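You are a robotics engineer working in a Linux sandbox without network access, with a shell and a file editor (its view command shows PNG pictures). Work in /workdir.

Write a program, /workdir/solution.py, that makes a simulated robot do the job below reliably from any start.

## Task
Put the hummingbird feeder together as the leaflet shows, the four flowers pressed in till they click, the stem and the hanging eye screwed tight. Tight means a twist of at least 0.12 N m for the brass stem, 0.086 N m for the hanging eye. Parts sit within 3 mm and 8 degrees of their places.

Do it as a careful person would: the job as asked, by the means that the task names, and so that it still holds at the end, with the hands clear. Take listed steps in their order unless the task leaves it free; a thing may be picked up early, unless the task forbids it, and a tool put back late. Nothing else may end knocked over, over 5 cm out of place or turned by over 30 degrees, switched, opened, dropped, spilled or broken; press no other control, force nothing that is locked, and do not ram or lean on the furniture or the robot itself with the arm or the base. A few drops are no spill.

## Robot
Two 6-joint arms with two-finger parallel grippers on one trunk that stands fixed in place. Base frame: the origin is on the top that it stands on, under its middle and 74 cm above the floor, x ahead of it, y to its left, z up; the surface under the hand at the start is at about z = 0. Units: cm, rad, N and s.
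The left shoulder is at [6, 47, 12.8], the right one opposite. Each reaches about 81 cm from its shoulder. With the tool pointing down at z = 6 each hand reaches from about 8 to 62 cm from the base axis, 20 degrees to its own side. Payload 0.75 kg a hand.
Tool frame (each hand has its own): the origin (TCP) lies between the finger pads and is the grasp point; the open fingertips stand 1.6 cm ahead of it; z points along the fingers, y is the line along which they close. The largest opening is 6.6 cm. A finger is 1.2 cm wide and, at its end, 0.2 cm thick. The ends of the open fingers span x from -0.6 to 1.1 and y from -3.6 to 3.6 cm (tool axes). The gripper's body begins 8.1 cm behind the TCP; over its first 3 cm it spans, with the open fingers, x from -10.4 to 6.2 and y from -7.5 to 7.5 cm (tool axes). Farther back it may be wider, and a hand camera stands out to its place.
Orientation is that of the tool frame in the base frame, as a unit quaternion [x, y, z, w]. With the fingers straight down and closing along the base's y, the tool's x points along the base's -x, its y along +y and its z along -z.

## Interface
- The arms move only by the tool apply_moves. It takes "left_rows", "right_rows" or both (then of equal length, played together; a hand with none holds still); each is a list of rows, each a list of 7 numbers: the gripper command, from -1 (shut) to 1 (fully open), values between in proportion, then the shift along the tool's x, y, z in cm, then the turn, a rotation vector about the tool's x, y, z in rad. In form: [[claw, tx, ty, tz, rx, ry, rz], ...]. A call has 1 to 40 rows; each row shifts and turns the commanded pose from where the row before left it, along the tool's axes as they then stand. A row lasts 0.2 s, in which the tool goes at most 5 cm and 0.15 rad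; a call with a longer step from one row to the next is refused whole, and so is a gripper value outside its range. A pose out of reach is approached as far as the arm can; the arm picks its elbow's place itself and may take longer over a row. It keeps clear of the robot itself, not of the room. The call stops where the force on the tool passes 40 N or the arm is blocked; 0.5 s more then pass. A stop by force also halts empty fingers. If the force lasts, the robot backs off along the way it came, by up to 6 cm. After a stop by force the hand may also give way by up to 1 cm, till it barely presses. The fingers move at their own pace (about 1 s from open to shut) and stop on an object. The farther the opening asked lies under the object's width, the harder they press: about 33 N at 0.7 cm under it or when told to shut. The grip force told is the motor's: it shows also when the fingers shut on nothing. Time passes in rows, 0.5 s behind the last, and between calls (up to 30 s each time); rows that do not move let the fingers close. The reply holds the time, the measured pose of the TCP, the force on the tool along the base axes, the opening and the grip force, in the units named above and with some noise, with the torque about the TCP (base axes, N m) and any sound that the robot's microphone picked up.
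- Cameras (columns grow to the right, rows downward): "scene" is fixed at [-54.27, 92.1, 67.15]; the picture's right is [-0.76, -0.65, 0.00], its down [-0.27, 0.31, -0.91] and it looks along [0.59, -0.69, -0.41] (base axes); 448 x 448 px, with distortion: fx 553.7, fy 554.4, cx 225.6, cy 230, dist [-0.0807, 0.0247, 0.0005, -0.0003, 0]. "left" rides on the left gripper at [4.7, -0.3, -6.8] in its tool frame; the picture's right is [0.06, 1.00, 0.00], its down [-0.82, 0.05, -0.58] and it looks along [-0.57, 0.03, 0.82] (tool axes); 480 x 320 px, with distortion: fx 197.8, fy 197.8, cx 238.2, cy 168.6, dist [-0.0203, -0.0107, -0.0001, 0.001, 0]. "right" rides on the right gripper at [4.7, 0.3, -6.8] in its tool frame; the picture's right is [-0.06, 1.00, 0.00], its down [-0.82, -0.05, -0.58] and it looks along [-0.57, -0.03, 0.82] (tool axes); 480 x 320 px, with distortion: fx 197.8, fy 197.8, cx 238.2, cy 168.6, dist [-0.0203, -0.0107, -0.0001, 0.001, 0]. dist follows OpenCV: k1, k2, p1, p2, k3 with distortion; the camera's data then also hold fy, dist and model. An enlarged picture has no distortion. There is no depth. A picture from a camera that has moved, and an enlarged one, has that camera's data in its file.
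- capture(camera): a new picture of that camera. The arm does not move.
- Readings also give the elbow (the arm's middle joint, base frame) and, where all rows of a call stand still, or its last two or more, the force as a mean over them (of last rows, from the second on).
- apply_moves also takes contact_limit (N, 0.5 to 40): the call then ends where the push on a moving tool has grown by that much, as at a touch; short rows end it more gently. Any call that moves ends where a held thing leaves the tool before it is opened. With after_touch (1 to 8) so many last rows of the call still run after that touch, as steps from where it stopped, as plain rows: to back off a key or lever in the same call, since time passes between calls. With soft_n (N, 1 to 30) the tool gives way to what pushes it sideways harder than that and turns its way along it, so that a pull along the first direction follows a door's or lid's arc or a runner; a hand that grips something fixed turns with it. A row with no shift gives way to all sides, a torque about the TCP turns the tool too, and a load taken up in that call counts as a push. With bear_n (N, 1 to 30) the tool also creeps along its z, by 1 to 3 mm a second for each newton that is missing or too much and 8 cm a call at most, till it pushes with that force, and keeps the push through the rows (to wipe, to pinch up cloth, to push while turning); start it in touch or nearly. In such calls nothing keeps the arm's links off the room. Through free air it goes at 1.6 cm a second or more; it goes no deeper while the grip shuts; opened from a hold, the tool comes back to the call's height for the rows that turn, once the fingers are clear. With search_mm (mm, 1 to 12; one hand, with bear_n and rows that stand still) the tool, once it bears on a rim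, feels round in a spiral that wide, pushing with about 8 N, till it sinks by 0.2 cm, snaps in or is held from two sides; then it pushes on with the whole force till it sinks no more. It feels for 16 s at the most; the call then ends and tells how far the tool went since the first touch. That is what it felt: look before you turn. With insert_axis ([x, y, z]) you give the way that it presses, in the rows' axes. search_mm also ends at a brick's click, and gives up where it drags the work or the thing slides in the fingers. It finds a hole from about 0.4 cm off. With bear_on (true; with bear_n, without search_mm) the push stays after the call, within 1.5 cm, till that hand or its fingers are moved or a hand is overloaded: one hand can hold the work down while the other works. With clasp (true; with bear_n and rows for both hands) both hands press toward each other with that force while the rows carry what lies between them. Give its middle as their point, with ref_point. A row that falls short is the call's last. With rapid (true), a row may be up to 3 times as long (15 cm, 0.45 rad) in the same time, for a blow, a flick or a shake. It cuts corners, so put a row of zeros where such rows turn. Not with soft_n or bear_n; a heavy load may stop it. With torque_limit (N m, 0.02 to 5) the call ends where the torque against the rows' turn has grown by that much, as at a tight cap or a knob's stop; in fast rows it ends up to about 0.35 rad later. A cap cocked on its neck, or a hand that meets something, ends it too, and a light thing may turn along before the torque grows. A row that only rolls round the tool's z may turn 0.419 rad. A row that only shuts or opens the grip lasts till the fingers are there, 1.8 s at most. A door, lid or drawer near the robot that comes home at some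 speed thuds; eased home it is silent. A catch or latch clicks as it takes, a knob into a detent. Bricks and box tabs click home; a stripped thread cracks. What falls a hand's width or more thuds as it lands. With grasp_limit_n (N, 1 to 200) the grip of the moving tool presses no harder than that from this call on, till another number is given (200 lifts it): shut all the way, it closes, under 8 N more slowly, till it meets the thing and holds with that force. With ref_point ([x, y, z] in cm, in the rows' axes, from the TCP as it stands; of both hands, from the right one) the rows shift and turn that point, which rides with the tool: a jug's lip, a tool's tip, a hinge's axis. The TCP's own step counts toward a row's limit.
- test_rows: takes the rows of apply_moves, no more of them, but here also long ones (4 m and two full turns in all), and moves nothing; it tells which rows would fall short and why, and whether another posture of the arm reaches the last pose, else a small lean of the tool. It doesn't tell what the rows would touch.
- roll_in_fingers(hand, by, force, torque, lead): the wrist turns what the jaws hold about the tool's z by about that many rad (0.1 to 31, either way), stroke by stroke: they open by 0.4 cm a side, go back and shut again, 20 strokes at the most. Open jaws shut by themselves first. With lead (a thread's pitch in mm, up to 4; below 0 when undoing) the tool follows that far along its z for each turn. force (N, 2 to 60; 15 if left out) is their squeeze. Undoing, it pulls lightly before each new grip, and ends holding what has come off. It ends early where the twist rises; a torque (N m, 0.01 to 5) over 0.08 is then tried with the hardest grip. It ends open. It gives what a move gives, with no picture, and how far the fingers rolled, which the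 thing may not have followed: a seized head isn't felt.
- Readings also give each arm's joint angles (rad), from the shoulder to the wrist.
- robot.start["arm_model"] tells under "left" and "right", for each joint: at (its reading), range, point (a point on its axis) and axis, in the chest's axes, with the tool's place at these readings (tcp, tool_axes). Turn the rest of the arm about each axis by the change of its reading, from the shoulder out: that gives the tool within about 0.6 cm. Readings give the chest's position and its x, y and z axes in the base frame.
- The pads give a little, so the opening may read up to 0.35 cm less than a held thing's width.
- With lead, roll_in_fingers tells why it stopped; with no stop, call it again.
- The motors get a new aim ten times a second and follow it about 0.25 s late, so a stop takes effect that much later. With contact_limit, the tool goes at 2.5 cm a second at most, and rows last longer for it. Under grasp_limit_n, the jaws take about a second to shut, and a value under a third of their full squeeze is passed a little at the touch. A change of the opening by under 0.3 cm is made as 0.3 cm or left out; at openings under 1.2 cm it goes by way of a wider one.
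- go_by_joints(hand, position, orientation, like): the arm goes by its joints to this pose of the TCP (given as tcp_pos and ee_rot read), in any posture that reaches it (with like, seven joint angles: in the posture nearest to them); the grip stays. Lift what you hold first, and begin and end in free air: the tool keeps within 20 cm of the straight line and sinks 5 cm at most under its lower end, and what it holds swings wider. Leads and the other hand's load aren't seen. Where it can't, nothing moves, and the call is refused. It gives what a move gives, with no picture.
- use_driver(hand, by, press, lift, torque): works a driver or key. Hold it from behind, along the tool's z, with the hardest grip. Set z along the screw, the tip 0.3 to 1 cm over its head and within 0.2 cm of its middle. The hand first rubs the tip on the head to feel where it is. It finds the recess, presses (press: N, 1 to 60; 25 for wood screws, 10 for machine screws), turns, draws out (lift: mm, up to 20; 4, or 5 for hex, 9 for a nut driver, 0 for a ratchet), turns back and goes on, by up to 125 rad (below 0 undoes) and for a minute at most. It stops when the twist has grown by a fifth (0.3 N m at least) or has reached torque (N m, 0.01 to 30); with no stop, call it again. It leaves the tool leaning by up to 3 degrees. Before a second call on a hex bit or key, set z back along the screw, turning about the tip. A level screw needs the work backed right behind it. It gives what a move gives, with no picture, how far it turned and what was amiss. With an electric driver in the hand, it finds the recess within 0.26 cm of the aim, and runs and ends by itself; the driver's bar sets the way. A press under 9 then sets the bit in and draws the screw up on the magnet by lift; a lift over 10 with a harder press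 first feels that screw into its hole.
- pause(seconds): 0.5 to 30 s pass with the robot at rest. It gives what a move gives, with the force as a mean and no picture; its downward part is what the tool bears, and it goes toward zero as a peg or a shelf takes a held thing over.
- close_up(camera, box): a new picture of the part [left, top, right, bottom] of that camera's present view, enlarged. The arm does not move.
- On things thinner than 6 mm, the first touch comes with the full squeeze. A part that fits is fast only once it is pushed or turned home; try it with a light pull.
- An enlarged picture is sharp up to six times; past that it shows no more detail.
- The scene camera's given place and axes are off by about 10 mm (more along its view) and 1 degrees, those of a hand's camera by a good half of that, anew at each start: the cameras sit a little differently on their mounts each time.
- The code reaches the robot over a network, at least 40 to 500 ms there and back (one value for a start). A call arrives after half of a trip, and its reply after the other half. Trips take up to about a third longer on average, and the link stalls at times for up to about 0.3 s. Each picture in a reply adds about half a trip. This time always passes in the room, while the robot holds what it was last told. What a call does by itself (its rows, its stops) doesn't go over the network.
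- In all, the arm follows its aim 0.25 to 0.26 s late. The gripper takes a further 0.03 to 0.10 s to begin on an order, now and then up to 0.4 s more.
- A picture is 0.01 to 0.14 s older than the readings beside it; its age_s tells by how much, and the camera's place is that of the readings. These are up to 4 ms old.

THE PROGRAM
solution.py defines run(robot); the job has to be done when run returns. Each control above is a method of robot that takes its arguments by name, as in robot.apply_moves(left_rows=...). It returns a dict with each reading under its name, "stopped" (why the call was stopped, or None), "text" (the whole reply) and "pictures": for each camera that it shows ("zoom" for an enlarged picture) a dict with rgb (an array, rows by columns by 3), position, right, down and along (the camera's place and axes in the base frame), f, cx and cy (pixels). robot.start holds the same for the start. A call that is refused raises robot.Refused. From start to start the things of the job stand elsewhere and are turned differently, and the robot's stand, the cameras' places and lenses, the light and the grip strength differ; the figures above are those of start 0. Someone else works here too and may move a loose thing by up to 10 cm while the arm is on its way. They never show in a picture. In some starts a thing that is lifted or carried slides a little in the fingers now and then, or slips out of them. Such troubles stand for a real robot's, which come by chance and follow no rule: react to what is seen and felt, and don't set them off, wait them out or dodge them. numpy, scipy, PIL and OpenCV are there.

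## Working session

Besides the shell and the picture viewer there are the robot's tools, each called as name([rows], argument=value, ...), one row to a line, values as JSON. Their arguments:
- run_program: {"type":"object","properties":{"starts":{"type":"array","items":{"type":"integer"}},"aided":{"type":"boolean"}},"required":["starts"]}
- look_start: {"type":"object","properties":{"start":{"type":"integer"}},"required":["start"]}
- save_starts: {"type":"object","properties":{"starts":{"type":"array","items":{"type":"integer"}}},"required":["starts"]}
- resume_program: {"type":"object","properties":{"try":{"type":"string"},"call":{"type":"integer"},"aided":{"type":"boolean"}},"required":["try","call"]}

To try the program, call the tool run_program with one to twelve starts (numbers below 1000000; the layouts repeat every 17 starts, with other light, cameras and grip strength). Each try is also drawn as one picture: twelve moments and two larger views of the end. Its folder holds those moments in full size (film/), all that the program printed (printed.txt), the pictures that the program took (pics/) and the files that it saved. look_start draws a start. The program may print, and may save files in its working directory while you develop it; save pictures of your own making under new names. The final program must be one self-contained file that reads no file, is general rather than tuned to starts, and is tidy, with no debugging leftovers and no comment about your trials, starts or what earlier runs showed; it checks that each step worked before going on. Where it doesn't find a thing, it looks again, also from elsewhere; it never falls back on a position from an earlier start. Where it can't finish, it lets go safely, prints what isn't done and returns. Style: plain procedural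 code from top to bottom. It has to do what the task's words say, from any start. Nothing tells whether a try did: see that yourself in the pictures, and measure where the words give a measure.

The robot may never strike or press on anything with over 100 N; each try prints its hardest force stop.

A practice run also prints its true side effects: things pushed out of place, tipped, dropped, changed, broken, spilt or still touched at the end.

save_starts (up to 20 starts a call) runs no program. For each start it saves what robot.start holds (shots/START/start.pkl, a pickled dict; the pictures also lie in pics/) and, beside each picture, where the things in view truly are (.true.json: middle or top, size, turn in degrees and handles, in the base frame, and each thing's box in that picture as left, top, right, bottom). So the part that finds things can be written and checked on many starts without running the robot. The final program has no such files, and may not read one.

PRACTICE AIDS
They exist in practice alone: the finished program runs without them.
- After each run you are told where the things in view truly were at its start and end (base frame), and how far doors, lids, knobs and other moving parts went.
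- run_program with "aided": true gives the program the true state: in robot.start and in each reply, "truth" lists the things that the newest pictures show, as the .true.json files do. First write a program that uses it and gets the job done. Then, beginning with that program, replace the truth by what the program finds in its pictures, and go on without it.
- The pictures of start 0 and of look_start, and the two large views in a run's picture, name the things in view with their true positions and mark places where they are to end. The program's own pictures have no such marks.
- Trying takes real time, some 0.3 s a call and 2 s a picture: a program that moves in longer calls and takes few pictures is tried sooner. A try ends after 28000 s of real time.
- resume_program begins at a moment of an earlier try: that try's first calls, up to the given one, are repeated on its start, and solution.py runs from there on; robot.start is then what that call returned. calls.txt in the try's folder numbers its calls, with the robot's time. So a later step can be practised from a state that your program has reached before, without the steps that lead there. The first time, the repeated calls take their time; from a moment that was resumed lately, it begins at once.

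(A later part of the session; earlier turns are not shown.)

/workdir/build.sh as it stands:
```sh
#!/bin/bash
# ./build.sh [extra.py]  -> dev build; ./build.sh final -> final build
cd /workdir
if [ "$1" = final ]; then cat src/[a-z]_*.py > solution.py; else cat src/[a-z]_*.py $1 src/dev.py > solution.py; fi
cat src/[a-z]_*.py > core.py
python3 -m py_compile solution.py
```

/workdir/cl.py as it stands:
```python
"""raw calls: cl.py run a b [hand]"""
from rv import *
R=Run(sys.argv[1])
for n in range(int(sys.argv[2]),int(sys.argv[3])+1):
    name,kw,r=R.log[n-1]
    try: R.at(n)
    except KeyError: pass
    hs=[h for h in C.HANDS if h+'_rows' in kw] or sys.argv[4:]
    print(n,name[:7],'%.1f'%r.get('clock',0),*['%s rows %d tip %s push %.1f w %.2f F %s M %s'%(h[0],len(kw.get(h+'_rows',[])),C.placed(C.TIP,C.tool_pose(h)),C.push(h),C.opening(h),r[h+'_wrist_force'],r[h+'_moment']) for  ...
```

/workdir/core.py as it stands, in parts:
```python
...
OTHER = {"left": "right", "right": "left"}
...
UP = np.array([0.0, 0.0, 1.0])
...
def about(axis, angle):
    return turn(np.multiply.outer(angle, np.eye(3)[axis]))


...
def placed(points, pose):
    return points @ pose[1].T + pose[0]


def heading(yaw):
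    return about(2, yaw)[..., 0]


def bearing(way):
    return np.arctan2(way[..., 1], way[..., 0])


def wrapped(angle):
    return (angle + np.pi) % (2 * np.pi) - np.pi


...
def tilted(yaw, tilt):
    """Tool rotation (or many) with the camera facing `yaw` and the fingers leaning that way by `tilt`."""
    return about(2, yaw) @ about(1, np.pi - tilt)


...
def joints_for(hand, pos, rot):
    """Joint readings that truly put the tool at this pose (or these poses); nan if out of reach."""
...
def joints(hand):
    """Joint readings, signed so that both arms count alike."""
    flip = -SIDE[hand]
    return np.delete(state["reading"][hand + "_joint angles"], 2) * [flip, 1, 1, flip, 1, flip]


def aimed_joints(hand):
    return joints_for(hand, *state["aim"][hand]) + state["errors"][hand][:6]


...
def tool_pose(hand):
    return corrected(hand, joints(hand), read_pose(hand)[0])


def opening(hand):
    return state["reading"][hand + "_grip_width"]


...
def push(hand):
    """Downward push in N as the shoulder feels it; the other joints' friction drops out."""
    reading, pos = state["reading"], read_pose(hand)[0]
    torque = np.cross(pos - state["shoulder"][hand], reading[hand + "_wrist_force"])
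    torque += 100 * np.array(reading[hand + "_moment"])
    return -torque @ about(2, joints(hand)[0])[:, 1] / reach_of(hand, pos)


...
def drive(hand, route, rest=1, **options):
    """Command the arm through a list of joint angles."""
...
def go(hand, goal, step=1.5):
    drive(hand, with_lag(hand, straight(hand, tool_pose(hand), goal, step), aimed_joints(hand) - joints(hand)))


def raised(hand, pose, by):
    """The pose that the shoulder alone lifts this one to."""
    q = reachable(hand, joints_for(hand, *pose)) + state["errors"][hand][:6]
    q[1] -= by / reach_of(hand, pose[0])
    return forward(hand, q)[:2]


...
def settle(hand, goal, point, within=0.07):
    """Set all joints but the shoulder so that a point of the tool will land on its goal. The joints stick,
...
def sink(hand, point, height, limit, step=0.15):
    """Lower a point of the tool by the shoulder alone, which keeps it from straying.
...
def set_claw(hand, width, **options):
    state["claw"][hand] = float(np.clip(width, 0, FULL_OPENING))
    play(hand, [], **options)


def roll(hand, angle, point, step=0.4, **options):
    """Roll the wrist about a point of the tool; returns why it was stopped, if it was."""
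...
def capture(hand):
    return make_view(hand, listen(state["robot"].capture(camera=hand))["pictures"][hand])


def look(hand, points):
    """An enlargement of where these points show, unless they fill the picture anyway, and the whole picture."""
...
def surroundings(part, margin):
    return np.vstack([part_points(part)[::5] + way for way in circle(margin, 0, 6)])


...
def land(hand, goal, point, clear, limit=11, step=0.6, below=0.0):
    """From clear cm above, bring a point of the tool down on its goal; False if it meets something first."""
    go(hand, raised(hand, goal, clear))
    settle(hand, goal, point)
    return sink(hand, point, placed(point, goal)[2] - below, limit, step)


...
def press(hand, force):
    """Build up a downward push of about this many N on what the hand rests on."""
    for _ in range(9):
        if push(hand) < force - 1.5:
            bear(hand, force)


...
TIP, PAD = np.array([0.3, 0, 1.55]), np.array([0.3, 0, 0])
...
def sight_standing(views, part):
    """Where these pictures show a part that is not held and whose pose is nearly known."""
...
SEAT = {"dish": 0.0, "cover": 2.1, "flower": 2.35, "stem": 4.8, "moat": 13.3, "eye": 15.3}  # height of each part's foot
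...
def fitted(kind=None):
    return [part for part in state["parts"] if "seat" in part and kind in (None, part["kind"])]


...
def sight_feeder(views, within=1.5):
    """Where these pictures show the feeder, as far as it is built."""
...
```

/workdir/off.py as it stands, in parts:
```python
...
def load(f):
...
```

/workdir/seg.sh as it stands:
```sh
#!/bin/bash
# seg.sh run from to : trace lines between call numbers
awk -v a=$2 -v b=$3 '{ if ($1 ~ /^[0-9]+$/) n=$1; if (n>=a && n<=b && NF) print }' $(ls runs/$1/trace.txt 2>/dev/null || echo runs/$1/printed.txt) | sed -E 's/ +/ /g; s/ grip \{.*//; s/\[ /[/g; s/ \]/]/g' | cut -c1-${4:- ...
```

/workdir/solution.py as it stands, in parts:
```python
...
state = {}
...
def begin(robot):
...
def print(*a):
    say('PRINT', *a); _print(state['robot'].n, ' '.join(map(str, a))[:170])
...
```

```bash
cd /workdir && ./seg.sh 035_start15 690 750 150; python3 cl.py 035_start15 712 736 | cut -c1-130; cat src/c_pictures.py | head -80; grep -n "def finger_points" -A14 src/*.py
```

```text
 695 1066 sight_standing: 0.69 stem [21.22 1.04 10.47] t1 | true t0 err [-0.08 0.34 -0.03]
 706 1077 sink: True gap -0.01 R tip [21.19 0.93 10.15] push -0.9 w 4.03
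 710 1080 stopped: stopped in row 9 (right hand): the torque grew by the amount asked; the commanded pose is 
 710 1084 roll: q5 -1.35 Mz -0.11 R tip [21.16 1.12 9.9] push 6.5 w 1.32 other 2
 717 1090 tighten_stem =====
 720 1093 sight_feeder: 0.70 cover [21.31 0.82 3.12] t1 | true t0 err [0.01 0.32 -0.28] lean [0. 0.01]
 727 1105 bear: 22 L tip [24.88 4.42 3.49] push 20.9 w 0.00
 729 1107 sight_feeder: 0.60 cover [21.37 0.71 3.21] t0 | true t0 err [-0.03 0.31 -0.19] lean [0. 0.01]
712 apply_m 1085.4 l rows 1 tip [24.73  4.76  3.5 ] push 6.4 w 0.00 F [-4.7, 6.3, 7.8] M [-0.14, 0.06, 0.04] 
713 apply_m 1086.3 l rows 1 tip [24.76  4.69  3.5 ] push 12.5 w 0.00 F [1.0, 3.9, 13.8] M [0.04, 0.33, -0.31] 
714 apply_m 1087.1 l rows 1 tip [24.78  4.65  3.5 ] push 12.4 w 0.00 F [-1.5, 4.7, 13.6] M [-0.02, 0.08, -0.19] 
715 apply_m 1087.9 l rows 1 tip [24.79  4.64  3.49] push 13.0 w 0.00 F [-2.9, 6.8, 14.8] M [0.0, 0.13, -0.14] 
716 apply_m 1088.8 l rows 1 tip [24.79  4.61  3.49] push 14.1 w 0.00 F [-1.9, 7.1, 15.9] M [-0.02, 0.19, -0.23] 
717 apply_m 1090.0 r rows 1 tip [21.21  1.07  9.9 ] push 0.3 w 4.01 F [0.9, 1.9, 0.4] M [-0.06, 0.09, -0.08] 
718 apply_m 1091.0 r rows 1 tip [21.17  1.08  9.89] push 0.9 w 4.61 F [0.9, 1.4, 0.8] M [0.07, 0.07, 0.03] 
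719 apply_m 1092.9 r rows 6 tip [21.2   0.93 17.34] push -4.5 w 4.61 F [-5.2, -18.3, -7.5] M [0.35, -0.05, 0.06] 
720 capture 0.0 
721 apply_m 1094.8 r rows 3 tip [21.17  0.89 19.59] push -5.2 w 4.61 F [-6.3, -20.2, -9.4] M [0.31, -0.21, 0.03] 
722 apply_m 1099.7 r rows 21 tip [22.38 -5.08 20.67] push -0.3 w 4.61 F [6.9, 11.8, 3.1] M [-0.32, 0.07, 0.2] 
723 apply_m 1101.7 r rows 7 tip [22.45 -5.14 13.76] push 2.0 w 4.61 F [0.6, -2.7, 2.1] M [0.0, 0.09, -0.01] 
724 apply_m 1102.5 l rows 1 tip [24.84  4.45  3.49] push 16.9 w 0.00 F [-3.5, 5.9, 18.6] M [-0.02, 0.07, -0.1] 
725 apply_m 1103.4 l rows 1 tip [24.85  4.44  3.49] push 17.6 w 0.00 F [-4.0, 4.2, 18.6] M [-0.08, -0.22, 0.16] 
726 apply_m 1104.2 l rows 1 tip [24.85  4.43  3.48] push 16.2 w 0.00 F [-6.9, 8.7, 18.1] M [-0.2, -0.11, 0.28] 
727 apply_m 1105.1 l rows 1 tip [24.88  4.42  3.49] push 20.9 w 0.00 F [-3.2, 6.2, 22.5] M [-0.08, 0.02, -0.09] 
728 apply_m 1107.1 r rows 7 tip [21.6  -0.92  7.36] push 0.0 w 4.61 F [-4.4, -10.3, 1.1] M [-0.01, -0.04, -0.03] 
729 capture 0.0 
730 apply_m 1108.9 r rows 3 tip [21.05  1.12  5.29] push 1.7 w 4.61 F [-3.6, -8.3, 3.5] M [-0.2, 0.16, 0.22] 
731 apply_m 1110.4 r rows 4 tip [21.35  0.77  5.17] push 4.7 w 4.61 F [0.6, 2.1, 5.0] M [-0.18, 0.18, 0.25] 
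732 apply_m 1111.8 r rows 4 tip [21.22  1.06  5.33] push 2.5 w 4.61 F [-1.8, -3.2, 3.6] M [-0.22, 0.15, 0.25] 
733 apply_m 1113.5 r rows 4 tip [21.24  1.28  5.45] push 4.2 w 4.61 F [1.6, 1.5, 4.5] M [-0.22, 0.16, 0.23] 
734 apply_m 1114.9 r rows 4 tip [21.31  1.18  5.3 ] push 5.1 w 4.61 F [-0.4, -0.3, 5.8] M [-0.2, 0.21, 0.26] 
735 apply_m 1116.2 r rows 1 tip [21.3   1.2   5.28] push 7.4 w 2.76 F [2.1, 2.1, 7.7] M [-0.27, 0.18, 0.26] 
736 apply_m 1117.6 r rows 4 tip [21.35  1.27  5.2 ] push 5.0 w 2.75 F [4.1, 8.6, 4.3] M [-0.19, 0.28, 0.42] 


# ---------------------------------------------------------------- pictures

def make_view(hand, picture):
    """A picture without distortion, with its colour maps and the arm's posture."""
    rgb = picture["rgb"]
    lens = np.array([[picture["f"], 0, picture["cx"]], [0, picture.get("fy", picture["f"]), picture["cy"]], [0, 0, 1]])
    if "dist" in picture:
        maps = cv2.initUndistortRectifyMap(lens, np.array(picture["dist"], float), None, lens, rgb.shape[1::-1], cv2.CV_32F)
        rgb = cv2.remap(rgb, *maps, cv2.INTER_CUBIC, borderMode=cv2.BORDER_REPLICATE)
    axes = np.column_stack([picture["right"], picture["down"], picture["along"]])
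    return {"hand": hand, "q": joints(hand), "lens": lens, "opening": opening(hand), "zoom": max(1.0, lens[0, 0] / 210),
            "rgb": cv2.GaussianBlur(rgb.astype(np.float32), (0, 0), 0.6), "tcp": read_pose(hand)[0],
            "read": (np.array(picture["position"], float), Rotation.from_matrix(axes).as_matrix())}


def capture(hand):
    return make_view(hand, listen(state["robot"].capture(camera=hand))["pictures"][hand])


def look(hand, points):
    """An enlargement of where these points show, unless they fill the picture anyway, and the whole picture."""
    view = capture(hand)
    pixels, size = project(view, points), np.array(view["rgb"].shape[1::-1])
    half = size * max((np.ptp(pixels, axis=0) / size).max() * 0.6, 0.13)
    if half[0] > 0.36 * size[0]:
        return [view]
    middle = np.clip((pixels.min(axis=0) + pixels.max(axis=0)) / 2, half, size - half)
    box = [int(edge) for edge in (*(middle - half), *(middle + half))]
    return [make_view(hand, state["robot"].close_up(camera=hand, box=box)["pictures"]["zoom"]), view]


def hiding(view, clouds):
    """The view with what lies behind these clouds of points left out."""
    mask = np.zeros(view["rgb"].shape[:2], np.uint8)
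    for cloud in clouds:
        pixels = project(view, cloud)
        if (pixels > -999).all():
            cv2.fillConvexPoly(mask, cv2.convexHull(pixels.round().astype(np.int32)), 1)
    return dict(view, covered=cv2.dilate(mask, np.ones((7, 7))) > 0)


def true_cameras(hand, q, pos, rot, errors):
    """Camera poses as read (one or many), corrected by joint offsets and the mount's error."""
    read_pos, read_rot, _ = forward(hand, q)
    true_pos, true_rot, _ = forward(hand, q + errors[:6])
    back = np.swapaxes(read_rot, -1, -2)
    offset = back @ (pos - read_pos)[..., None] + errors[6:9, None]
    return true_pos + (true_rot @ offset)[..., 0], true_rot @ turn(errors[9:]) @ back @ rot


def camera(view):
    if "camera" not in view:
        view["camera"] = true_cameras(view["hand"], view["q"], *view["read"], state["errors"][view["hand"]])
    return view["camera"]


def tool_at(view):
    return corrected(view["hand"], view["q"], view["tcp"])


def project(view, points, pose=None):
    """Pixels of base-frame points; far outside the picture for points behind the camera."""
    pos, rot = pose or camera(view)
    image = (points - pos) @ rot @ view["lens"].T
    return np.where(image[..., 2:] > 1, image[..., :2] / np.maximum(image[..., 2:], 1), -9999.0)


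def at_height(view, pixels, z):
    """Where the rays through these pixels meet a level plane."""
    pos, rot = camera(view)
    rays = np.concatenate([pixels, np.ones_like(pixels[..., :1])], axis=-1) @ np.linalg.inv(view["lens"]).T @ rot.T
    return pos + rays * (z - pos[2]) / np.minimum(rays[..., 2:], -0.05)


def sample(image, pixels, outside=np.nan):
    return map_coordinates(image, np.moveaxis(pixels, -1, 0)[::-1], order=1, cval=outside, output=np.float32)


src/c_pictures.py:140:def finger_points(width):
src/c_pictures.py-141-    """Points on the outline of each finger, in the tool frame."""
src/c_pictures.py-142-    points = []
src/c_pictures.py-143-    for z in (1.55, 0.6, -0.5, -1.7, -3.0, -4.2, -6.0, -7.5):
src/c_pictures.py-144-        half, thick = min(0.5 + 0.42 * (1.55 - z), 2.85), min(0.22 + 0.38 * (1.55 - z), 2.3)
src/c_pictures.py-145-        points += [(0.3 + x, width / 2 + y, z) for x in (-half, 0, half) for y in (0, thick)]
src/c_pictures.py-146-    return np.array(points), np.array(points) * [1, -1, 1]
src/c_pictures.py-147-
src/c_pictures.py-148-
src/c_pictures.py-149-def blobs(view, score, z):
src/c_pictures.py-150-    """Whole patches where score is above zero: middle pixel, area at height z, fill, share of wood round them."""
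src/c_pictures.py-151-    fine = cv2.resize(score, None, fx=3, fy=3, interpolation=cv2.INTER_LINEAR) > 0
src/c_pictures.py-152-    hidden, wood = finger_mask(view).astype(np.float32), colours(view)["wood"]
src/c_pictures.py-153-    pos, rot = camera(view)
src/c_pictures.py-154-    found = []
```

```bash
cd /workdir && cat > mkres.py <<'E'
"""mkres.py run picture_call exp.py : solution.py that restores the program's state and runs experiment(robot)"""
import sys, pickle, base64, zlib, subprocess
run, n, exp = sys.argv[1], int(sys.argv[2]), sys.argv[3]
subprocess.run(['./build.sh'])
D = pickle.load(open('runs/%s/log.pkl' % run, 'rb')); log = D['log']
S = dict(D['fixed']); S.update(log[n - 1][2]['state']); S['errors'] = D['fixed']['errors']
S['reading'] = next(r for _, _, r in log[:n][::-1] if 'left_joint angles' in r)
blob = base64.b85encode(zlib.compress(pickle.dumps((S, D['start'])))).decode()
open('solution.py', 'a').write('''
import base64, zlib
SAVED, START = pickle.loads(zlib.decompress(base64.b85decode(%r)))
def main_run(robot):
    robot.r.start.update({k: v for k, v in START.items() if k not in robot.r.start}); robot.start = START
    begin(robot); state.update(SAVED)
    experiment(robot)
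''' % blob + open(exp).read())
print(len(blob))
E
python3 rv.py 035_start15 720 729; grep -n "fixed\|wood\|tips" src/c_pictures.py | head
```

```text
87:def learn_wood(hand, views):
90:    wood = (warm > 0.08) & (warm < 0.45) & (gold > 0.2) & (gold < 0.8) & (light > 4.4)
91:    state["wood"][hand] = np.median([warm[wood], gold[wood], light[wood]], axis=1)
95:    """Maps that are above zero where tints, taken against the wood's, show each kind of surface."""
101:            "wood": np.min([0.25 - gold, gold + 0.15, 0.22 - warm, warm + 0.3, light + 1.0], axis=0)}
104:def against_wood(view):
105:    return np.array(tints(view["rgb"])) - state["wood"][view["hand"]][:, None, None]
110:        view["colours"] = surfaces(*against_wood(view))
150:    """Whole patches where score is above zero: middle pixel, area at height z, fill, share of wood round them."""
152:    hidden, wood = finger_mask(view).astype(np.float32), colours(view)["wood"]
```

View /workdir/m1.png

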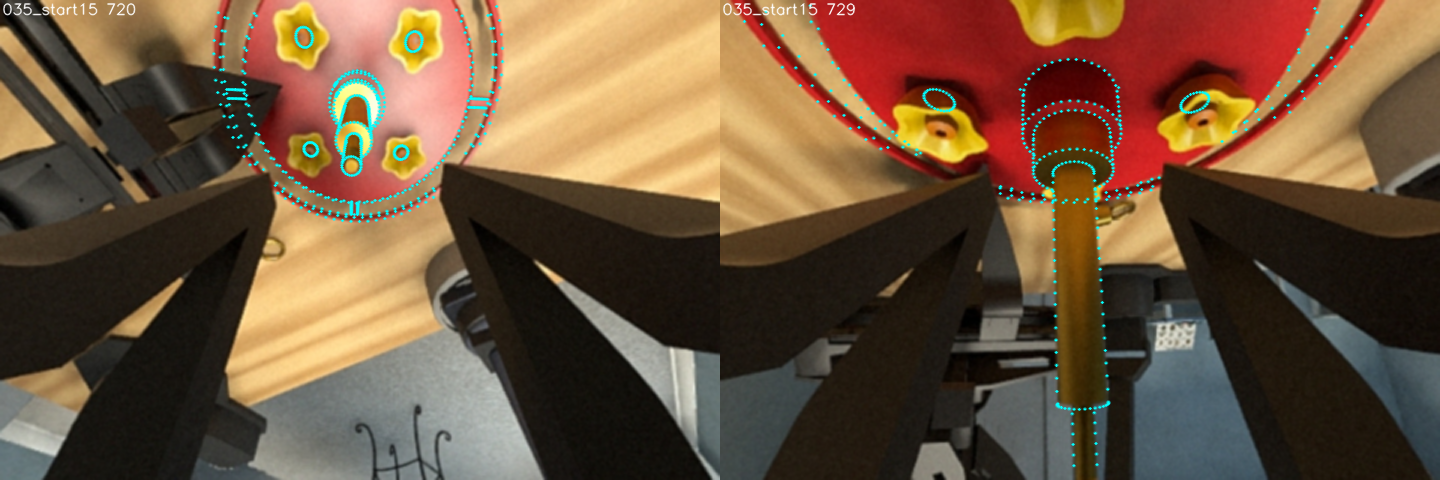

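```bash
cd /workdir && cat > x37.py <<'E'

def angles(hand):
    v = capture(hand); T = {k: t for t in state['robot'].truth for k in ('cover', 'stem') if k in t['name']}
    if len(T) < 2: capture(OTHER[hand]); T = {k: t for t in state['robot'].truth for k in ('cover', 'stem') if k in t['name']}
    if len(T) < 2: return '?'
    return 'c%d s%d at %s' % (T['cover']['yaw'], (T['stem']['yaw'] - T['cover']['yaw'] + 180) % 360 - 180, T['cover']['centre'][:2])
def swing(hand, first, last, ahead, height, tilt=0.68):
    point = TIP + [0.55, 0, 0]
    yaws = bearing(state["site"] - state["shoulder"][hand]) + np.arange(first, last - 0.01, -0.05)
    rots = tilted(yaws, tilt)
    def plan():
        f = sight_feeder([capture(hand)])
        return placed((SEAT["stem"] + height) * UP, f) + ahead * heading(yaws) - rots @ point
    set_claw(hand, 4.6)
    spots = placed((SEAT["stem"] + height) * UP, state['feeder']) + ahead * heading(yaws) - rots @ point
    go(hand, (spots[0] - 3 * rots[0][:, 2], rots[0]))
    press(OTHER[hand], 22)
    spots = plan()
    go(hand, (spots[0], rots[0]))
    settle(hand, (spots[0], rots[0]), point, 0.1)
    set_claw(hand, 0, grasp_limit_n=200)
    route = joints_for(hand, spots, rots) + aimed_joints(hand) - joints(hand)
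    def show(step):
        p = tool_pose(hand); off = joints(hand) - joints_for(hand, spots[step], rots[step])
        print('%.2f yaw %.0f w %.2f' % (yaws[step] - yaws[0], np.degrees(wrapped(bearing(p[1][:, 1]) - np.pi / 2 - yaws[0])), opening(hand)), 'roll %.1f' % np.degrees(p[1][2, 1]),
              'd', (placed(point, p) - placed(point, (spots[step], rots[step]))) @ about(2, yaws[step]), 'push %.0f/%.0f' % (push(hand), push(OTHER[hand])), angles(hand))
    show(0)
    for step in range(1, len(route) - 1, 2):
        drive(hand, route[step:step + 2], rest=2)
        show(step + 1)
        if step > 8 and opening(hand) > 2.68: break
    set_claw(hand, 4.6)
    print('open', angles(hand))
    pos, rot = tool_pose(hand)
    go(hand, (pos - 3 * rot[:, 2], rot))
def experiment(robot):
    print(angles('right'))
    swing('right', 0.1, -1.0, 0.35, 0.4)
    swing('right', 0.1, -1.0, 0.35, 0.4)
E
python3 mkres.py 035_start15 729 x37.py
```

```text
19964
```

resume_program(try="035_start15", call=729, aided=true)

```text
start 15: the program ran to its end; ended at 1170 s after 66 calls; force stops 0; side effects: hf cover is still touched; hf stem is still touched; picture: runs/037_start15/film.png
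truly, at the start (base frame, cm): nectar dish middle [32.2, 6.5, 3.0], turned -84.0 degrees; feeder cover middle [24.5, 30.3, 1.4], turned 146.0 degrees; ant moat middle [45.0, -20.5, 1.0], turned 124.0 degrees; feeder flower middle [7.1, -18.1, 1.1], turned -81.0 degrees; feeder flower middle [33.0, -5.9, 1.1], turned 166.0 degrees; feeder flower middle [45.1, -1.4, 1.1], turned -83.0 degrees; feeder flower middle [10.5, -5.1, 1.1], turned -167.0 degrees; brass stem middle [29.3, -16.5, 7.3], turned 90.0 degrees; hanging eye middle [18.9, 6.6, 0.7], turned 105.0 degrees; small drying block middle [26.5, -20.5, 1.3], turned -90.0 degrees; feeder leaflet middle [61.2, -4.6, 13.3], turned -87.0 degrees
truly, at the end (base frame, cm): nectar dish middle [21.0, 0.4, 2.9], turned -32.0 degrees; feeder cover middle [21.0, 0.4, 3.4], turned -175.0 degrees; ant moat middle [45.0, -20.5, 1.0], turned 124.0 degrees; feeder flower middle [21.4, -4.3, 3.4], turned -60.0 degrees; feeder flower middle [16.3, 0.0, 3.4], turned 23.0 degrees; feeder flower middle [25.7, 0.8, 3.4], turned -40.0 degrees; feeder flower middle [20.6, 5.1, 3.4], turned 93.0 degrees; brass stem middle [21.0, 0.4, 10.5], turned -135.0 degrees; hanging eye middle [15.2, 15.6, 0.7], turned -89.0 degrees; small drying block middle [26.6, -20.4, 1.3], turned -90.0 degrees; feeder leaflet middle [61.2, -4.6, 13.3], turned -87.0 degrees
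1 c-171 s46 at [21.4, 0.4]
11 0.00 yaw -0 w 2.53 roll -0.1 d [-0.02 -0.05  0.77] push 5/22 c-171 s46 at [21.4, 0.3]
13 -0.10 yaw -5 w 2.55 roll 0.1 d [ 0.14 -0.01  0.72] push 7/22 c-171 s45 at [21.4, 0.4]
15 -0.20 yaw -10 w 2.55 roll 0.2 d [0.22 0.12 0.73] push 4/21 c-172 s41 at [21.3, 0.4]
17 -0.30 yaw -16 w 1.33 roll 0.7 d [0.33 0.13 0.91] push 5/21 c-173 s42 at [21.3, 0.4]
19 -0.40 yaw -22 w 1.33 roll 1.0 d [0.31 0.15 0.9 ] push 5/22 c-173 s42 at [21.3, 0.4]
21 -0.50 yaw -28 w 1.30 roll 0.6 d [0.39 0.16 0.91] push 4/22 c-173 s42 at [21.3, 0.4]
23 -0.60 yaw -33 w 1.32 roll 1.0 d [0.38 0.18 0.89] push 4/22 c-173 s42 at [21.3, 0.4]
25 -0.70 yaw -39 w 1.32 roll 1.1 d [0.4  0.21 0.91] push 5/21 c-173 s42 at [21.3, 0.4]
27 -0.80 yaw -45 w 1.30 roll 1.2 d [0.39 0.2  0.92] push 4/21 c-173 s41 at [21.3, 0.4]
29 -0.90 yaw -50 w 1.29 roll 1.5 d [0.41 0.23 0.9 ] push 2/22 c-173 s41 at [21.3, 0.4]
31 -1.00 yaw -56 w 1.32 roll 1.7 d [0.46 0.25 0.91] push 4/22 c-173 s41 at [21.3, 0.4]
33 -1.10 yaw -62 w 1.27 roll 1.6 d [0.5  0.23 0.91] push 3/21 c-173 s41 at [21.3, 0.4]
35 open c-173 s41 at [21.3, 0.4]
45 0.00 yaw 0 w 2.61 roll -0.0 d [ 0.09 -0.02  0.09] push 6/21 c-173 s41 at [21.3, 0.4]
47 -0.10 yaw -6 w 2.56 roll 0.2 d [ 0.16 -0.01  0.06] push 5/20 c-173 s41 at [21.3, 0.4]
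49 -0.20 yaw -11 w 2.57 roll 0.3 d [0.16 0.05 0.09] push 4/22 c-173 s40 at [21.3, 0.4]
51 -0.30 yaw -16 w 2.61 roll 0.3 d [0.12 0.11 0.09] push 1/21 c-174 s40 at [21.2, 0.4]
53 -0.40 yaw -22 w 2.66 roll 0.3 d [0.18 0.14 0.09] push -0/21 c-174 s40 at [21.2, 0.4]
55 -0.50 yaw -28 w 2.68 roll 0.7 d [0.25 0.19 0.12] push -1/21 c-174 s39 at [21.2, 0.4]
57 -0.60 yaw -34 w 2.63 roll 1.2 d [0.32 0.13 0.15] push -1/21 c-174 s39 at [21.1, 0.4]
59 -0.70 yaw -40 w 2.55 roll 1.2 d [0.4  0.08 0.14] push -2/20 c-174 s40 at [21.1, 0.3]
61 -0.80 yaw -46 w 2.48 roll 1.1 d [0.54 0.07 0.13] push -1/21 c-174 s40 at [21.1, 0.3]
63 -0.90 yaw -51 w 2.49 roll 1.3 d [0.64 0.11 0.15] push -1/21 c-174 s39 at [21.1, 0.3]
65 -1.00 yaw -57 w 2.36 roll 1.5 d [0.76 0.14 0.17] push -2/22 c-175 s40 at [21.1, 0.4]
66 run:2071 > main_run:2085 > experiment:2124 > swing:2114 > drive:205 Trouble('the right arm was stopped: stopped in row 4 (right hand): the held thing left the tool; the c
66 calls 66 real 166 cpu 3 clock 1169.6
```

```bash
cd /workdir && cat > x37.py <<'E'

def angles(hand):
    v = capture(hand); T = {k: t for t in state['robot'].truth for k in ('cover', 'stem') if k in t['name']}
    if len(T) < 2: capture(OTHER[hand]); T = {k: t for t in state['robot'].truth for k in ('cover', 'stem') if k in t['name']}
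    if len(T) < 2: return '?'
    return 'c%d s%d at %s' % (T['cover']['yaw'], (T['stem']['yaw'] - T['cover']['yaw'] + 180) % 360 - 180, T['cover']['centre'][:2])
def swing(hand, first, last, ahead, height, tilt=0.68, gain=0.6):
    print('swing', first, last, ahead, height, tilt)
    point = TIP + [0.55, 0, 0]
    yaws = bearing(state["site"] - state["shoulder"][hand]) + np.arange(first, last - 0.01, -0.05)
    rots = tilted(yaws, tilt)
    def plan():
        f = sight_feeder([capture(hand)])
        return placed((SEAT["stem"] + height) * UP, f) + ahead * heading(yaws) - rots @ point
    set_claw(hand, 4.6)
    spots = placed((SEAT["stem"] + height) * UP, state['feeder']) + ahead * heading(yaws) - rots @ point
    go(hand, (spots[0] - 3 * rots[0][:, 2], rots[0]))
    press(OTHER[hand], 22)
    spots = plan()
    land(hand, (spots[0], rots[0]), point, 1.2, 11, 0.3)
    set_claw(hand, 0, grasp_limit_n=200)
    lag = aimed_joints(hand) - joints(hand)
    route = joints_for(hand, spots, rots)
    def show(step):
        p = tool_pose(hand)
        print('%.2f yaw %.0f w %.2f' % (yaws[step] - yaws[0], np.degrees(wrapped(bearing(p[1][:, 1]) - np.pi / 2 - yaws[0])), opening(hand)), 'roll %.1f' % np.degrees(p[1][2, 1]),
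              'd', (placed(point, p) - placed(point, (spots[step], rots[step]))) @ about(2, yaws[step]), 'push %.0f/%.0f' % (push(hand), push(OTHER[hand])), 'q4 %.2f' % joints(hand)[4], angles(hand))
    show(0)
    for step in range(1, len(route) - 1, 2):
        drive(hand, route[step:step + 2] + lag, rest=2)
        show(step + 1)
        p = tool_pose(hand); d = (placed(point, p) - placed(point, (spots[step + 1], rots[step + 1]))) @ about(2, yaws[step + 1])
        lag += gain * (joints_for(hand, spots[step + 1] - d[0] * heading(yaws[step + 1]), rots[step + 1]) - route[step + 1])
        if opening(hand) < 2.2: break
    set_claw(hand, 4.6)
    print('open', angles(hand))
    pos, rot = tool_pose(hand)
    go(hand, (pos - 3 * rot[:, 2], rot))
def experiment(robot):
    swing('right', -0.1, -1.1, -0.3, 0.25)
    swing('right', -0.1, -1.1, -0.6, 0.25)
E
python3 mkres.py 035_start15 729 x37.py
```

```text
19964
```

resume_program(try="035_start15", call=729, aided=true)

```text
start 15: the program ran to its end; ended at 1188 s after 80 calls; force stops 0; side effects: hf cover is still touched; picture: runs/038_start15/film.png
truly, at the start (base frame, cm): nectar dish middle [32.2, 6.5, 3.0], turned -84.0 degrees; feeder cover middle [24.5, 30.3, 1.4], turned 146.0 degrees; ant moat middle [45.0, -20.5, 1.0], turned 124.0 degrees; feeder flower middle [7.1, -18.1, 1.1], turned -81.0 degrees; feeder flower middle [33.0, -5.9, 1.1], turned 166.0 degrees; feeder flower middle [45.1, -1.4, 1.1], turned -83.0 degrees; feeder flower middle [10.5, -5.1, 1.1], turned -167.0 degrees; brass stem middle [29.3, -16.5, 7.3], turned 90.0 degrees; hanging eye middle [18.9, 6.6, 0.7], turned 105.0 degrees; small drying block middle [26.5, -20.5, 1.3], turned -90.0 degrees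; feeder leaflet middle [61.2, -4.6, 13.3], turned -87.0 degrees
truly, at the end (base frame, cm): feeder cover middle [22.7, -0.1, 3.5], turned -161.0 degrees; ant moat middle [45.0, -20.5, 1.0], turned 124.0 degrees; feeder flower middle [24.2, -4.6, 3.4], turned -47.0 degrees; feeder flower middle [18.3, -1.6, 3.4], turned 36.0 degrees; feeder flower middle [27.2, 1.4, 3.4], turned -26.0 degrees; feeder flower middle [21.2, 4.3, 3.4], turned 107.0 degrees; brass stem middle [22.8, -0.1, 10.5], turned -125.0 degrees; hanging eye middle [15.2, 15.6, 0.7], turned -89.0 degrees; small drying block middle [26.6, -20.4, 1.3], turned -90.0 degrees; feeder leaflet middle [61.2, -4.6, 13.3], turned -87.0 degrees
0 swing -0.1 -1.1 -0.3 0.25 0.68
17 0.00 yaw 0 w 2.69 roll -0.0 d [-0.1  -0.04  0.04] push 4/21 q4 0.25 c-171 s46 at [21.4, 0.3]
19 -0.10 yaw -5 w 2.71 roll -0.2 d [-0.08 -0.02  0.09] push 3/22 q4 0.29 c-171 s41 at [21.4, 0.3]
21 -0.20 yaw -11 w 2.75 roll 0.1 d [-0.11 -0.01  0.07] push 0/19 q4 0.35 c-172 s42 at [21.3, 0.3]
23 -0.30 yaw -17 w 2.76 roll 0.3 d [0.03 0.03 0.07] push 1/21 q4 0.43 c-172 s42 at [21.4, 0.3]
25 -0.40 yaw -23 w 2.74 roll 0.4 d [0.14 0.02 0.08] push 1/19 q4 0.52 c-172 s42 at [21.4, 0.3]
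27 -0.50 yaw -29 w 2.69 roll 0.3 d [0.08 0.02 0.12] push -2/20 q4 0.61 c-172 s42 at [21.4, 0.3]
29 -0.60 yaw -35 w 2.61 roll 0.9 d [ 0.05 -0.    0.11] push -3/21 q4 0.69 c-172 s42 at [21.4, 0.3]
31 -0.70 yaw -40 w 2.56 roll 0.1 d [0.1  0.02 0.12] push -2/20 q4 0.78 c-172 s42 at [21.4, 0.3]
33 -0.80 yaw -45 w 2.57 roll 0.1 d [0.04 0.15 0.12] push -4/21 q4 0.87 c-173 s38 at [21.3, 0.4]
35 -0.90 yaw -51 w 2.63 roll 0.6 d [0.01 0.25 0.15] push -4/20 q4 0.95 c-175 s38 at [21.2, 0.5]
37 -1.00 yaw -56 w 2.69 roll 0.9 d [0.07 0.26 0.17] push -4/20 q4 1.04 c-175 s37 at [21.2, 0.5]
39 open c-175 s37 at [21.2, 0.5]
40 swing -0.1 -1.1 -0.6 0.25 0.68
61 0.00 yaw 0 w 2.56 roll 0.3 d [-0.16  0.03 -0.07] push 2/21 q4 0.24 c-175 s37 at [21.2, 0.5]
63 -0.10 yaw -5 w 2.57 roll -0.4 d [-0.04  0.02 -0.05] push 1/22 q4 0.30 c-175 s37 at [21.2, 0.5]
65 -0.20 yaw -11 w 2.62 roll -0.6 d [ 0.    0.09 -0.03] push 0/20 q4 0.36 c-176 s37 at [21.2, 0.6]
67 -0.30 yaw -16 w 2.65 roll -0.3 d [-0.04  0.23 -0.02] push -0/23 q4 0.44 c-178 s37 at [21.1, 0.7]
69 -0.40 yaw -22 w 2.65 roll -0.1 d [-0.06  0.32 -0.01] push 1/21 q4 0.52 c-179 s37 at [21.1, 0.9]
71 -0.50 yaw -28 w 2.58 roll 0.5 d [-0.04  0.42  0.1 ] push -1/22 q4 0.61 c-179 s36 at [21.2, 1.0]
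73 -0.60 yaw -33 w 2.51 roll 0.6 d [-0.01  0.5   0.22] push -1/22 q4 0.70 c180 s37 at [21.3, 1.1]
75 -0.70 yaw -39 w 2.42 roll 0.9 d [-0.03  0.55  0.39] push 0/23 q4 0.79 c180 s37 at [21.4, 1.1]
77 -0.80 yaw -45 w 2.39 roll 1.2 d [-0.07  0.64  0.41] push -0/23 q4 0.87 c179 s37 at [21.5, 1.2]
79 -0.90 yaw -51 w 2.39 roll 1.7 d [-0.07  0.74  0.57] push 1/23 q4 0.95 c178 s37 at [21.6, 1.3]
80 run:2071 > main_run:2085 > experiment:2126 > swing:2115 > drive:205 Trouble('the right arm was stopped: stopped in row 4 (right hand): the held thing left the tool; the c
80 calls 80 real 216 cpu 3 clock 1188.0
```

```bash
cd /workdir && for r in 15 1 0 3 11 14; do echo "== $r"; grep -n "roll:\|tighten" runs/035_start$r/trace.txt | sed -E 's/ +/ /g' | awk '/tighten_eye/{t=1; printf "\nTIGHTEN "} /tighten_stem/{printf "\nEYE "} /roll:/{for(i=1;i<=NF;i++){if($i=="Mz")m=$(i+1); if($i=="w")w=$(i+1)}; printf "%s%s ", m, (t? "("w")":"")} END{print ""}'; tail -n 1 runs/035_start$r/printed.txt; done; ls runs/035_start15; tail -5 runs/035_start15/calls.txt | cut -c1-200
```

```text
== 15
0.06 0.06 0.03 0.06 0.03 0.00 0.06 0.06 -0.15 -0.11 
EYE 0.05 0.07 0.06 0.04 0.05 0.03 0.03 0.05 0.09 0.05 0.01 0.06 -0.16 -0.16 
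TIGHTEN 0.14(1.80) 0.11(1.80) 0.13(1.80) 0.21(1.79) 0.14(1.79) 0.13(1.80) 0.17(1.83) 0.14(1.85) 0.14(1.86) 0.04(1.85) 0.12(1.81) 0.14(1.80) 0.08(1.74) 0.09(1.71) 0.10(1.71) 0.15(1.65) 
1236 calls 1236 real 3280 cpu 80 clock 1814.9
== 1
0.09 0.07 0.07 0.05 0.00 0.11 0.03 0.06 -0.09 -0.06 
EYE 0.05 0.03 0.05 0.07 0.06 0.07 0.07 0.07 0.04 0.07 0.03 0.07 -0.16 -0.18 
TIGHTEN 0.13(1.73) 0.18(1.73) 0.21(1.73) 0.25(1.73) 0.26(1.73) 
1199 calls 1199 real 3077 cpu 71 clock 1701.8
== 0
0.09 0.02 0.04 0.10 0.10 0.04 0.02 -0.02 -0.09 -0.14 
EYE 0.06 0.08 0.05 0.09 0.01 0.05 -0.01 0.08 0.02 0.05 0.12 0.04 -0.20 -0.20 
TIGHTEN 0.25(1.78) 0.25(1.78) 0.25(1.78) 
1478 calls 1478 real 3910 cpu 129 clock 2481.5
== 3
0.10 0.05 0.05 0.09 0.03 0.06 0.04 0.07 -0.13 -0.15 
EYE 0.00 0.03 0.06 0.04 0.07 0.04 0.07 0.08 0.06 0.06 0.02 0.09 -0.14 -0.14 
TIGHTEN 0.14(1.78) 0.16(1.78) 0.20(1.78) 0.19(1.78) 0.24(1.78) 0.25(1.78) 
1087 calls 1087 real 2753 cpu 68 clock 1522.8
== 11
0.06 0.05 0.01 0.09 0.02 0.03 0.08 0.03 -0.09 -0.12 
EYE 0.05 0.05 0.06 0.06 0.03 0.01 0.02 0.04 0.08 0.00 0.07 0.11 -0.15 -0.14 
TIGHTEN 0.12(1.74) 0.17(1.74) 0.16(1.74) 0.23(1.74) 0.25(1.74) 0.29(1.74) 
1464 calls 1464 real 3748 cpu 96 clock 2185.5
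== 14
0.11 0.11 0.08 0.12 0.08 0.09 0.09 0.06 -0.03 -0.07 
EYE 0.06 0.03 0.04 0.05 0.03 0.06 0.05 0.05 0.05 0.04 0.04 0.04 -0.18 -0.17 
TIGHTEN 0.13(1.75) 0.19(1.75) 0.17(1.75) 0.20(1.75) 0.23(1.75) 0.25(1.75) 
1453 calls 1453 real 4023 cpu 103 clock 2272.9
calls.txt
film
film.png
log.pkl
pics
printed.txt
solution.py
trace.txt
1232 1803.8 s apply_moves
1233 1805.2 s apply_moves
1234 1811.8 s apply_moves
1235 1813.0 s apply_moves
1236 1814.9 s apply_moves
```

```bash
cd /workdir; ls -la --time-style=full-iso x37.py runs/037_start15/printed.txt runs/038_start15/printed.txt mkres.py | cut -c30-; ./seg.sh 035_start15 1110 1200 130
```

```text
 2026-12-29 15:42:25.422881645 +0000 mkres.py
 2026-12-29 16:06:54.625828655 +0000 runs/037_start15/printed.txt
 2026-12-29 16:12:59.608163192 +0000 runs/038_start15/printed.txt
 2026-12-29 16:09:10.034809583 +0000 x37.py
1113 1656 sink: True gap -0.18 L tip [21.72 0.66 15.62] push -4.0 w 4.00
1118 1665 roll: q5 1.59 Mz 0.01 L tip [22.1 0.52 15.53] push 9.2 w 1.80 other 16
1126 1673 sight_standing: 0.75 eye [21.86 0.54 17.48] t1 | true t0 err [-0.14 0.14 -0.02]
1134 1682 sink: True gap 0.02 L tip [21.87 0.68 15.7] push 3.8 w 3.96
1138 1691 roll: q5 1.56 Mz 0.06 L tip [21.92 0.51 15.52] push 10.6 w 1.80 other 15
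1145 1697 sight_standing: 0.74 eye [21.87 0.54 17.41] t1 | true t0 err [-0.13 0.14 -0.09]
1149 1702 sink: True gap 0.05 L tip [21.89 0.66 15.67] push 3.2 w 4.00
1155 1706 stopped: stopped in row 3 (left hand): the torque grew by the amount asked; the commanded pose is n
1155 1708 roll: q5 -1.27 Mz -0.16 L tip [21.93 0.57 15.61] push 8.6 w 1.80 other 3
1166 1717 sight_standing: 0.69 eye [21.89 0.72 17.41] t1 | true t0 err [-0.11 0.12 -0.09]
1177 1729 sink: True gap 0.01 L tip [21.75 0.66 15.62] push 0.6 w 4.00
1180 1731 stopped: stopped in row 2 (left hand): the torque grew by the amount asked; the commanded pose is n
1180 1732 roll: q5 -1.22 Mz -0.16 L tip [21.82 0.7 15.54] push 2.8 w 1.80 other 2
1188 1739 tighten_eye =====
1190 1741 bear: 22 R tip [18.68 -2.71 3.26] push 19.4 w 0.00
1191 1742 bear: 22 R tip [18.71 -2.66 3.26] push 21.5 w 0.00
1194 1743 sight_standing: 0.65 eye [22.08 1. 17.48] t1 | true t0 err [-0.12 0.1 -0.02]
```

```bash
cd /workdir && cat > x39.py <<'E'

def angles(hand):
    T = {}
    for cam in (hand, OTHER[hand]):
        if len(T) < 3:
            capture(cam); T.update({k: t for t in state['robot'].truth for k in ('cover', 'stem', 'eye') if k in t['name']})
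    if len(T) < 3: return '?'
    w = lambda a: (a + 180) % 360 - 180
    return 'c%d s%d e%d at %s' % (T['cover']['yaw'], w(T['stem']['yaw'] - T['cover']['yaw']), w(T['eye']['yaw'] - T['stem']['yaw']), T['cover']['centre'][:2])
def twist(hand, count, most):
    q0 = joints(hand)[5]
    for k in range(count):
        M = []
        for i in range(3):
            roll(hand, 0.04, PAD, 0.05); M.append(state['reading'][hand + '_moment'][2])
        print('q %.0f' % np.degrees(joints(hand)[5] - q0), M, 'mean %.2f lag %.3f w %.2f push %.0f/%.0f' % (np.mean(M), aimed_joints(hand)[5] - joints(hand)[5], opening(hand), push(hand), push(OTHER[hand])), angles(hand))
        if np.mean(M) > most: break
def experiment(robot):
    hand = 'left'; eye = fitted('eye')[0]
    seen = sight_standing(look(hand, surroundings(eye, 0.5)), eye)
    yaw = bearing(tool_pose(hand)[1][:, 0]) + np.pi
    yaw += min(wrapped(bearing(seen[1][:, 0]) + np.array([0, np.pi]) - yaw), key=abs)
    rot = tilted(yaw, 0.0); goal = placed(1.85 * UP, seen) - rot @ TIP, rot
    press(OTHER[hand], 22)
    go(hand, raised(hand, goal, 1.0))
    roll(hand, -0.4, PAD)
    twist(hand, 3, 1)
    settle(hand, goal, TIP, 0.1)
    sink(hand, TIP, placed(TIP, goal)[2], 11, 0.25)
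    set_claw(hand, 0, grasp_limit_n=200)
    print('gripped', opening(hand), angles(hand))
    press(hand, 10)
    twist(hand, 22, 0.3)
    set_claw(hand, 4.0)
    print('open', angles(hand))
E
python3 mkres.py 035_start15 1145 x39.py
```

```text
19909
```

resume_program(try="035_start15", call=1145, aided=true)

```text
start 15: the program ran to its end; ended at 1762 s after 73 calls; force stops 0; side effects: hf cover is still touched; hf eye is still touched; picture: runs/039_start15/film.png
truly, at the start (base frame, cm): nectar dish middle [32.2, 6.5, 3.0], turned -84.0 degrees; feeder cover middle [24.5, 30.3, 1.4], turned 146.0 degrees; ant moat middle [45.0, -20.5, 1.0], turned 124.0 degrees; feeder flower middle [7.1, -18.1, 1.1], turned -81.0 degrees; feeder flower middle [33.0, -5.9, 1.1], turned 166.0 degrees; feeder flower middle [45.1, -1.4, 1.1], turned -83.0 degrees; feeder flower middle [10.5, -5.1, 1.1], turned -167.0 degrees; brass stem middle [29.3, -16.5, 7.3], turned 90.0 degrees; hanging eye middle [18.9, 6.6, 0.7], turned 105.0 degrees; small drying block middle [26.5, -20.5, 1.3], turned -90.0 degrees; feeder leaflet middle [61.2, -4.6, 13.3], turned -87.0 degrees
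truly, at the end (base frame, cm): feeder cover middle [22.2, 0.3, 3.6], turned 178.0 degrees; ant moat middle [22.0, 0.0, 14.5], turned -168.0 degrees; feeder flower middle [22.1, -4.4, 3.5], turned -67.0 degrees; feeder flower middle [17.5, 0.4, 3.5], turned 16.0 degrees; feeder flower middle [26.9, 0.1, 3.7], turned -46.0 degrees; feeder flower middle [22.4, 5.0, 3.7], turned 87.0 degrees; brass stem middle [22.1, 0.2, 10.7], turned -179.0 degrees; hanging eye middle [21.9, 0.0, 17.6], turned 117.0 degrees; small drying block middle [26.6, -20.4, 1.3], turned -90.0 degrees; feeder leaflet middle [61.2, -4.6, 13.3], turned -87.0 degrees
11 q 7 [0.02, 0.06, 0.01] mean 0.03 lag -0.009 w 4.00 push -1/21 c-178 s39 e-44 at [22.0, 0.5]
15 q 14 [0.01, 0.0, 0.05] mean 0.02 lag -0.009 w 4.00 push -0/21 c-178 s39 e-44 at [22.0, 0.5]
19 q 20 [-0.01, 0.02, 0.01] mean 0.01 lag -0.004 w 4.00 push 1/21 c-178 s39 e-44 at [22.0, 0.5]
27 gripped 0.41 c-178 s39 e-44 at [22.0, 0.5]
35 q 6 [0.04, 0.08, 0.11] mean 0.08 lag -0.001 w 0.43 push 10/19 c-178 s38 e-48 at [22.0, 0.5]
39 q 13 [0.08, 0.12, 0.11] mean 0.10 lag 0.004 w 0.43 push 11/18 c-178 s33 e-49 at [22.1, 0.4]
43 q 20 [0.14, 0.17, 0.19] mean 0.17 lag 0.002 w 0.43 push 8/18 c-179 s30 e-51 at [22.1, 0.4]
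47 q 26 [0.19, 0.23, 0.18] mean 0.20 lag 0.007 w 0.44 push 10/18 c-179 s26 e-54 at [22.2, 0.4]
51 q 33 [0.17, 0.18, 0.24] mean 0.20 lag 0.007 w 0.44 push 16/18 c-180 s22 e-55 at [22.2, 0.3]
55 q 40 [0.23, 0.26, 0.26] mean 0.25 lag 0.009 w 0.44 push 14/18 c180 s17 e-57 at [22.3, 0.3]
59 q 47 [0.24, 0.24, 0.25] mean 0.24 lag 0.007 w 0.44 push 14/14 c180 s13 e-60 at [22.3, 0.3]
63 q 54 [0.26, 0.23, 0.26] mean 0.25 lag 0.008 w 0.45 push 7/22 c179 s10 e-61 at [22.3, 0.3]
67 q 60 [0.28, 0.29, 0.3] mean 0.29 lag 0.010 w 0.46 push 15/17 c178 s6 e-63 at [22.4, 0.2]
71 q 67 [0.33, 0.3, 0.29] mean 0.31 lag 0.014 w 0.49 push 8/20 c178 s2 e-64 at [22.4, 0.2]
73 open c178 s3 e-64 at [22.2, 0.3]
73 calls 73 real 203 cpu 2 clock 1761.3
```

```bash
cd /workdir && cat > x40.py <<'E'

def angles(hand):
    v = capture(hand); T = {k: t for t in state['robot'].truth for k in ('cover', 'stem') if k in t['name']}
    if len(T) < 2: capture(OTHER[hand]); T = {k: t for t in state['robot'].truth for k in ('cover', 'stem') if k in t['name']}
    if len(T) < 2: return '?'
    return 'c%d s%d at %s' % (T['cover']['yaw'], (T['stem']['yaw'] - T['cover']['yaw'] + 180) % 360 - 180, T['cover']['centre'][:2])
def swing(hand, first, steps, ahead, height, tilt=0.68):
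    print('swing', first, steps, ahead, height, tilt)
    point = TIP + [0.55, 0, 0]
    yaw = bearing(state["site"] - state["shoulder"][hand]) + first
    def pose(yaw):
        rot = tilted(yaw, tilt)
        return placed((SEAT["stem"] + height) * UP, state['feeder']) + dz * UP + ahead * heading(yaw) - rot @ point, rot
    dz = 0
    set_claw(hand, 4.6)
    p = pose(yaw)
    go(hand, (p[0] - 3 * p[1][:, 2], p[1]))
    press(OTHER[hand], 22)
    dz = sight_feeder([capture(hand)])[0][2]
    land(hand, pose(yaw), point, 1.2, 11, 0.3)
    set_claw(hand, 0, grasp_limit_n=200)
    lag = aimed_joints(hand) - joints(hand); y0 = yaw
    def show():
        p = tool_pose(hand)
        print('%.2f yaw %.0f w %.2f' % (yaw - y0, np.degrees(wrapped(bearing(p[1][:, 1]) - np.pi / 2 - y0)), opening(hand)), 'roll %.1f' % np.degrees(p[1][2, 1]),
              'd', (placed(point, p) - placed(point, pose(yaw))) @ about(2, yaw), 'push %.0f/%.0f' % (push(hand), push(OTHER[hand])), 'q4 %.2f' % joints(hand)[4], angles(hand))
    show()
    for total, count in steps:
        yaws = yaw - total * np.arange(1, count + 1) / count; yaw = yaws[-1]
        drive(hand, [joints_for(hand, *pose(y)) + lag for y in yaws], rest=1)
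        show()
    set_claw(hand, 4.6)
    print('open', angles(hand))
    pos, rot = tool_pose(hand)
    go(hand, (pos - 3 * rot[:, 2], rot))
def experiment(robot):
    swing('right', 0.0, [(0.42, 3)], 0.0, 0.25)
    swing('right', -0.1, [(0.42, 3), (0.42, 3)], 0.0, 0.25)
    swing('right', -0.1, [(0.14, 1)] * 7, -0.3, 0.2, 0.5)
E
python3 mkres.py 035_start15 729 x40.py
```

```text
19964
```

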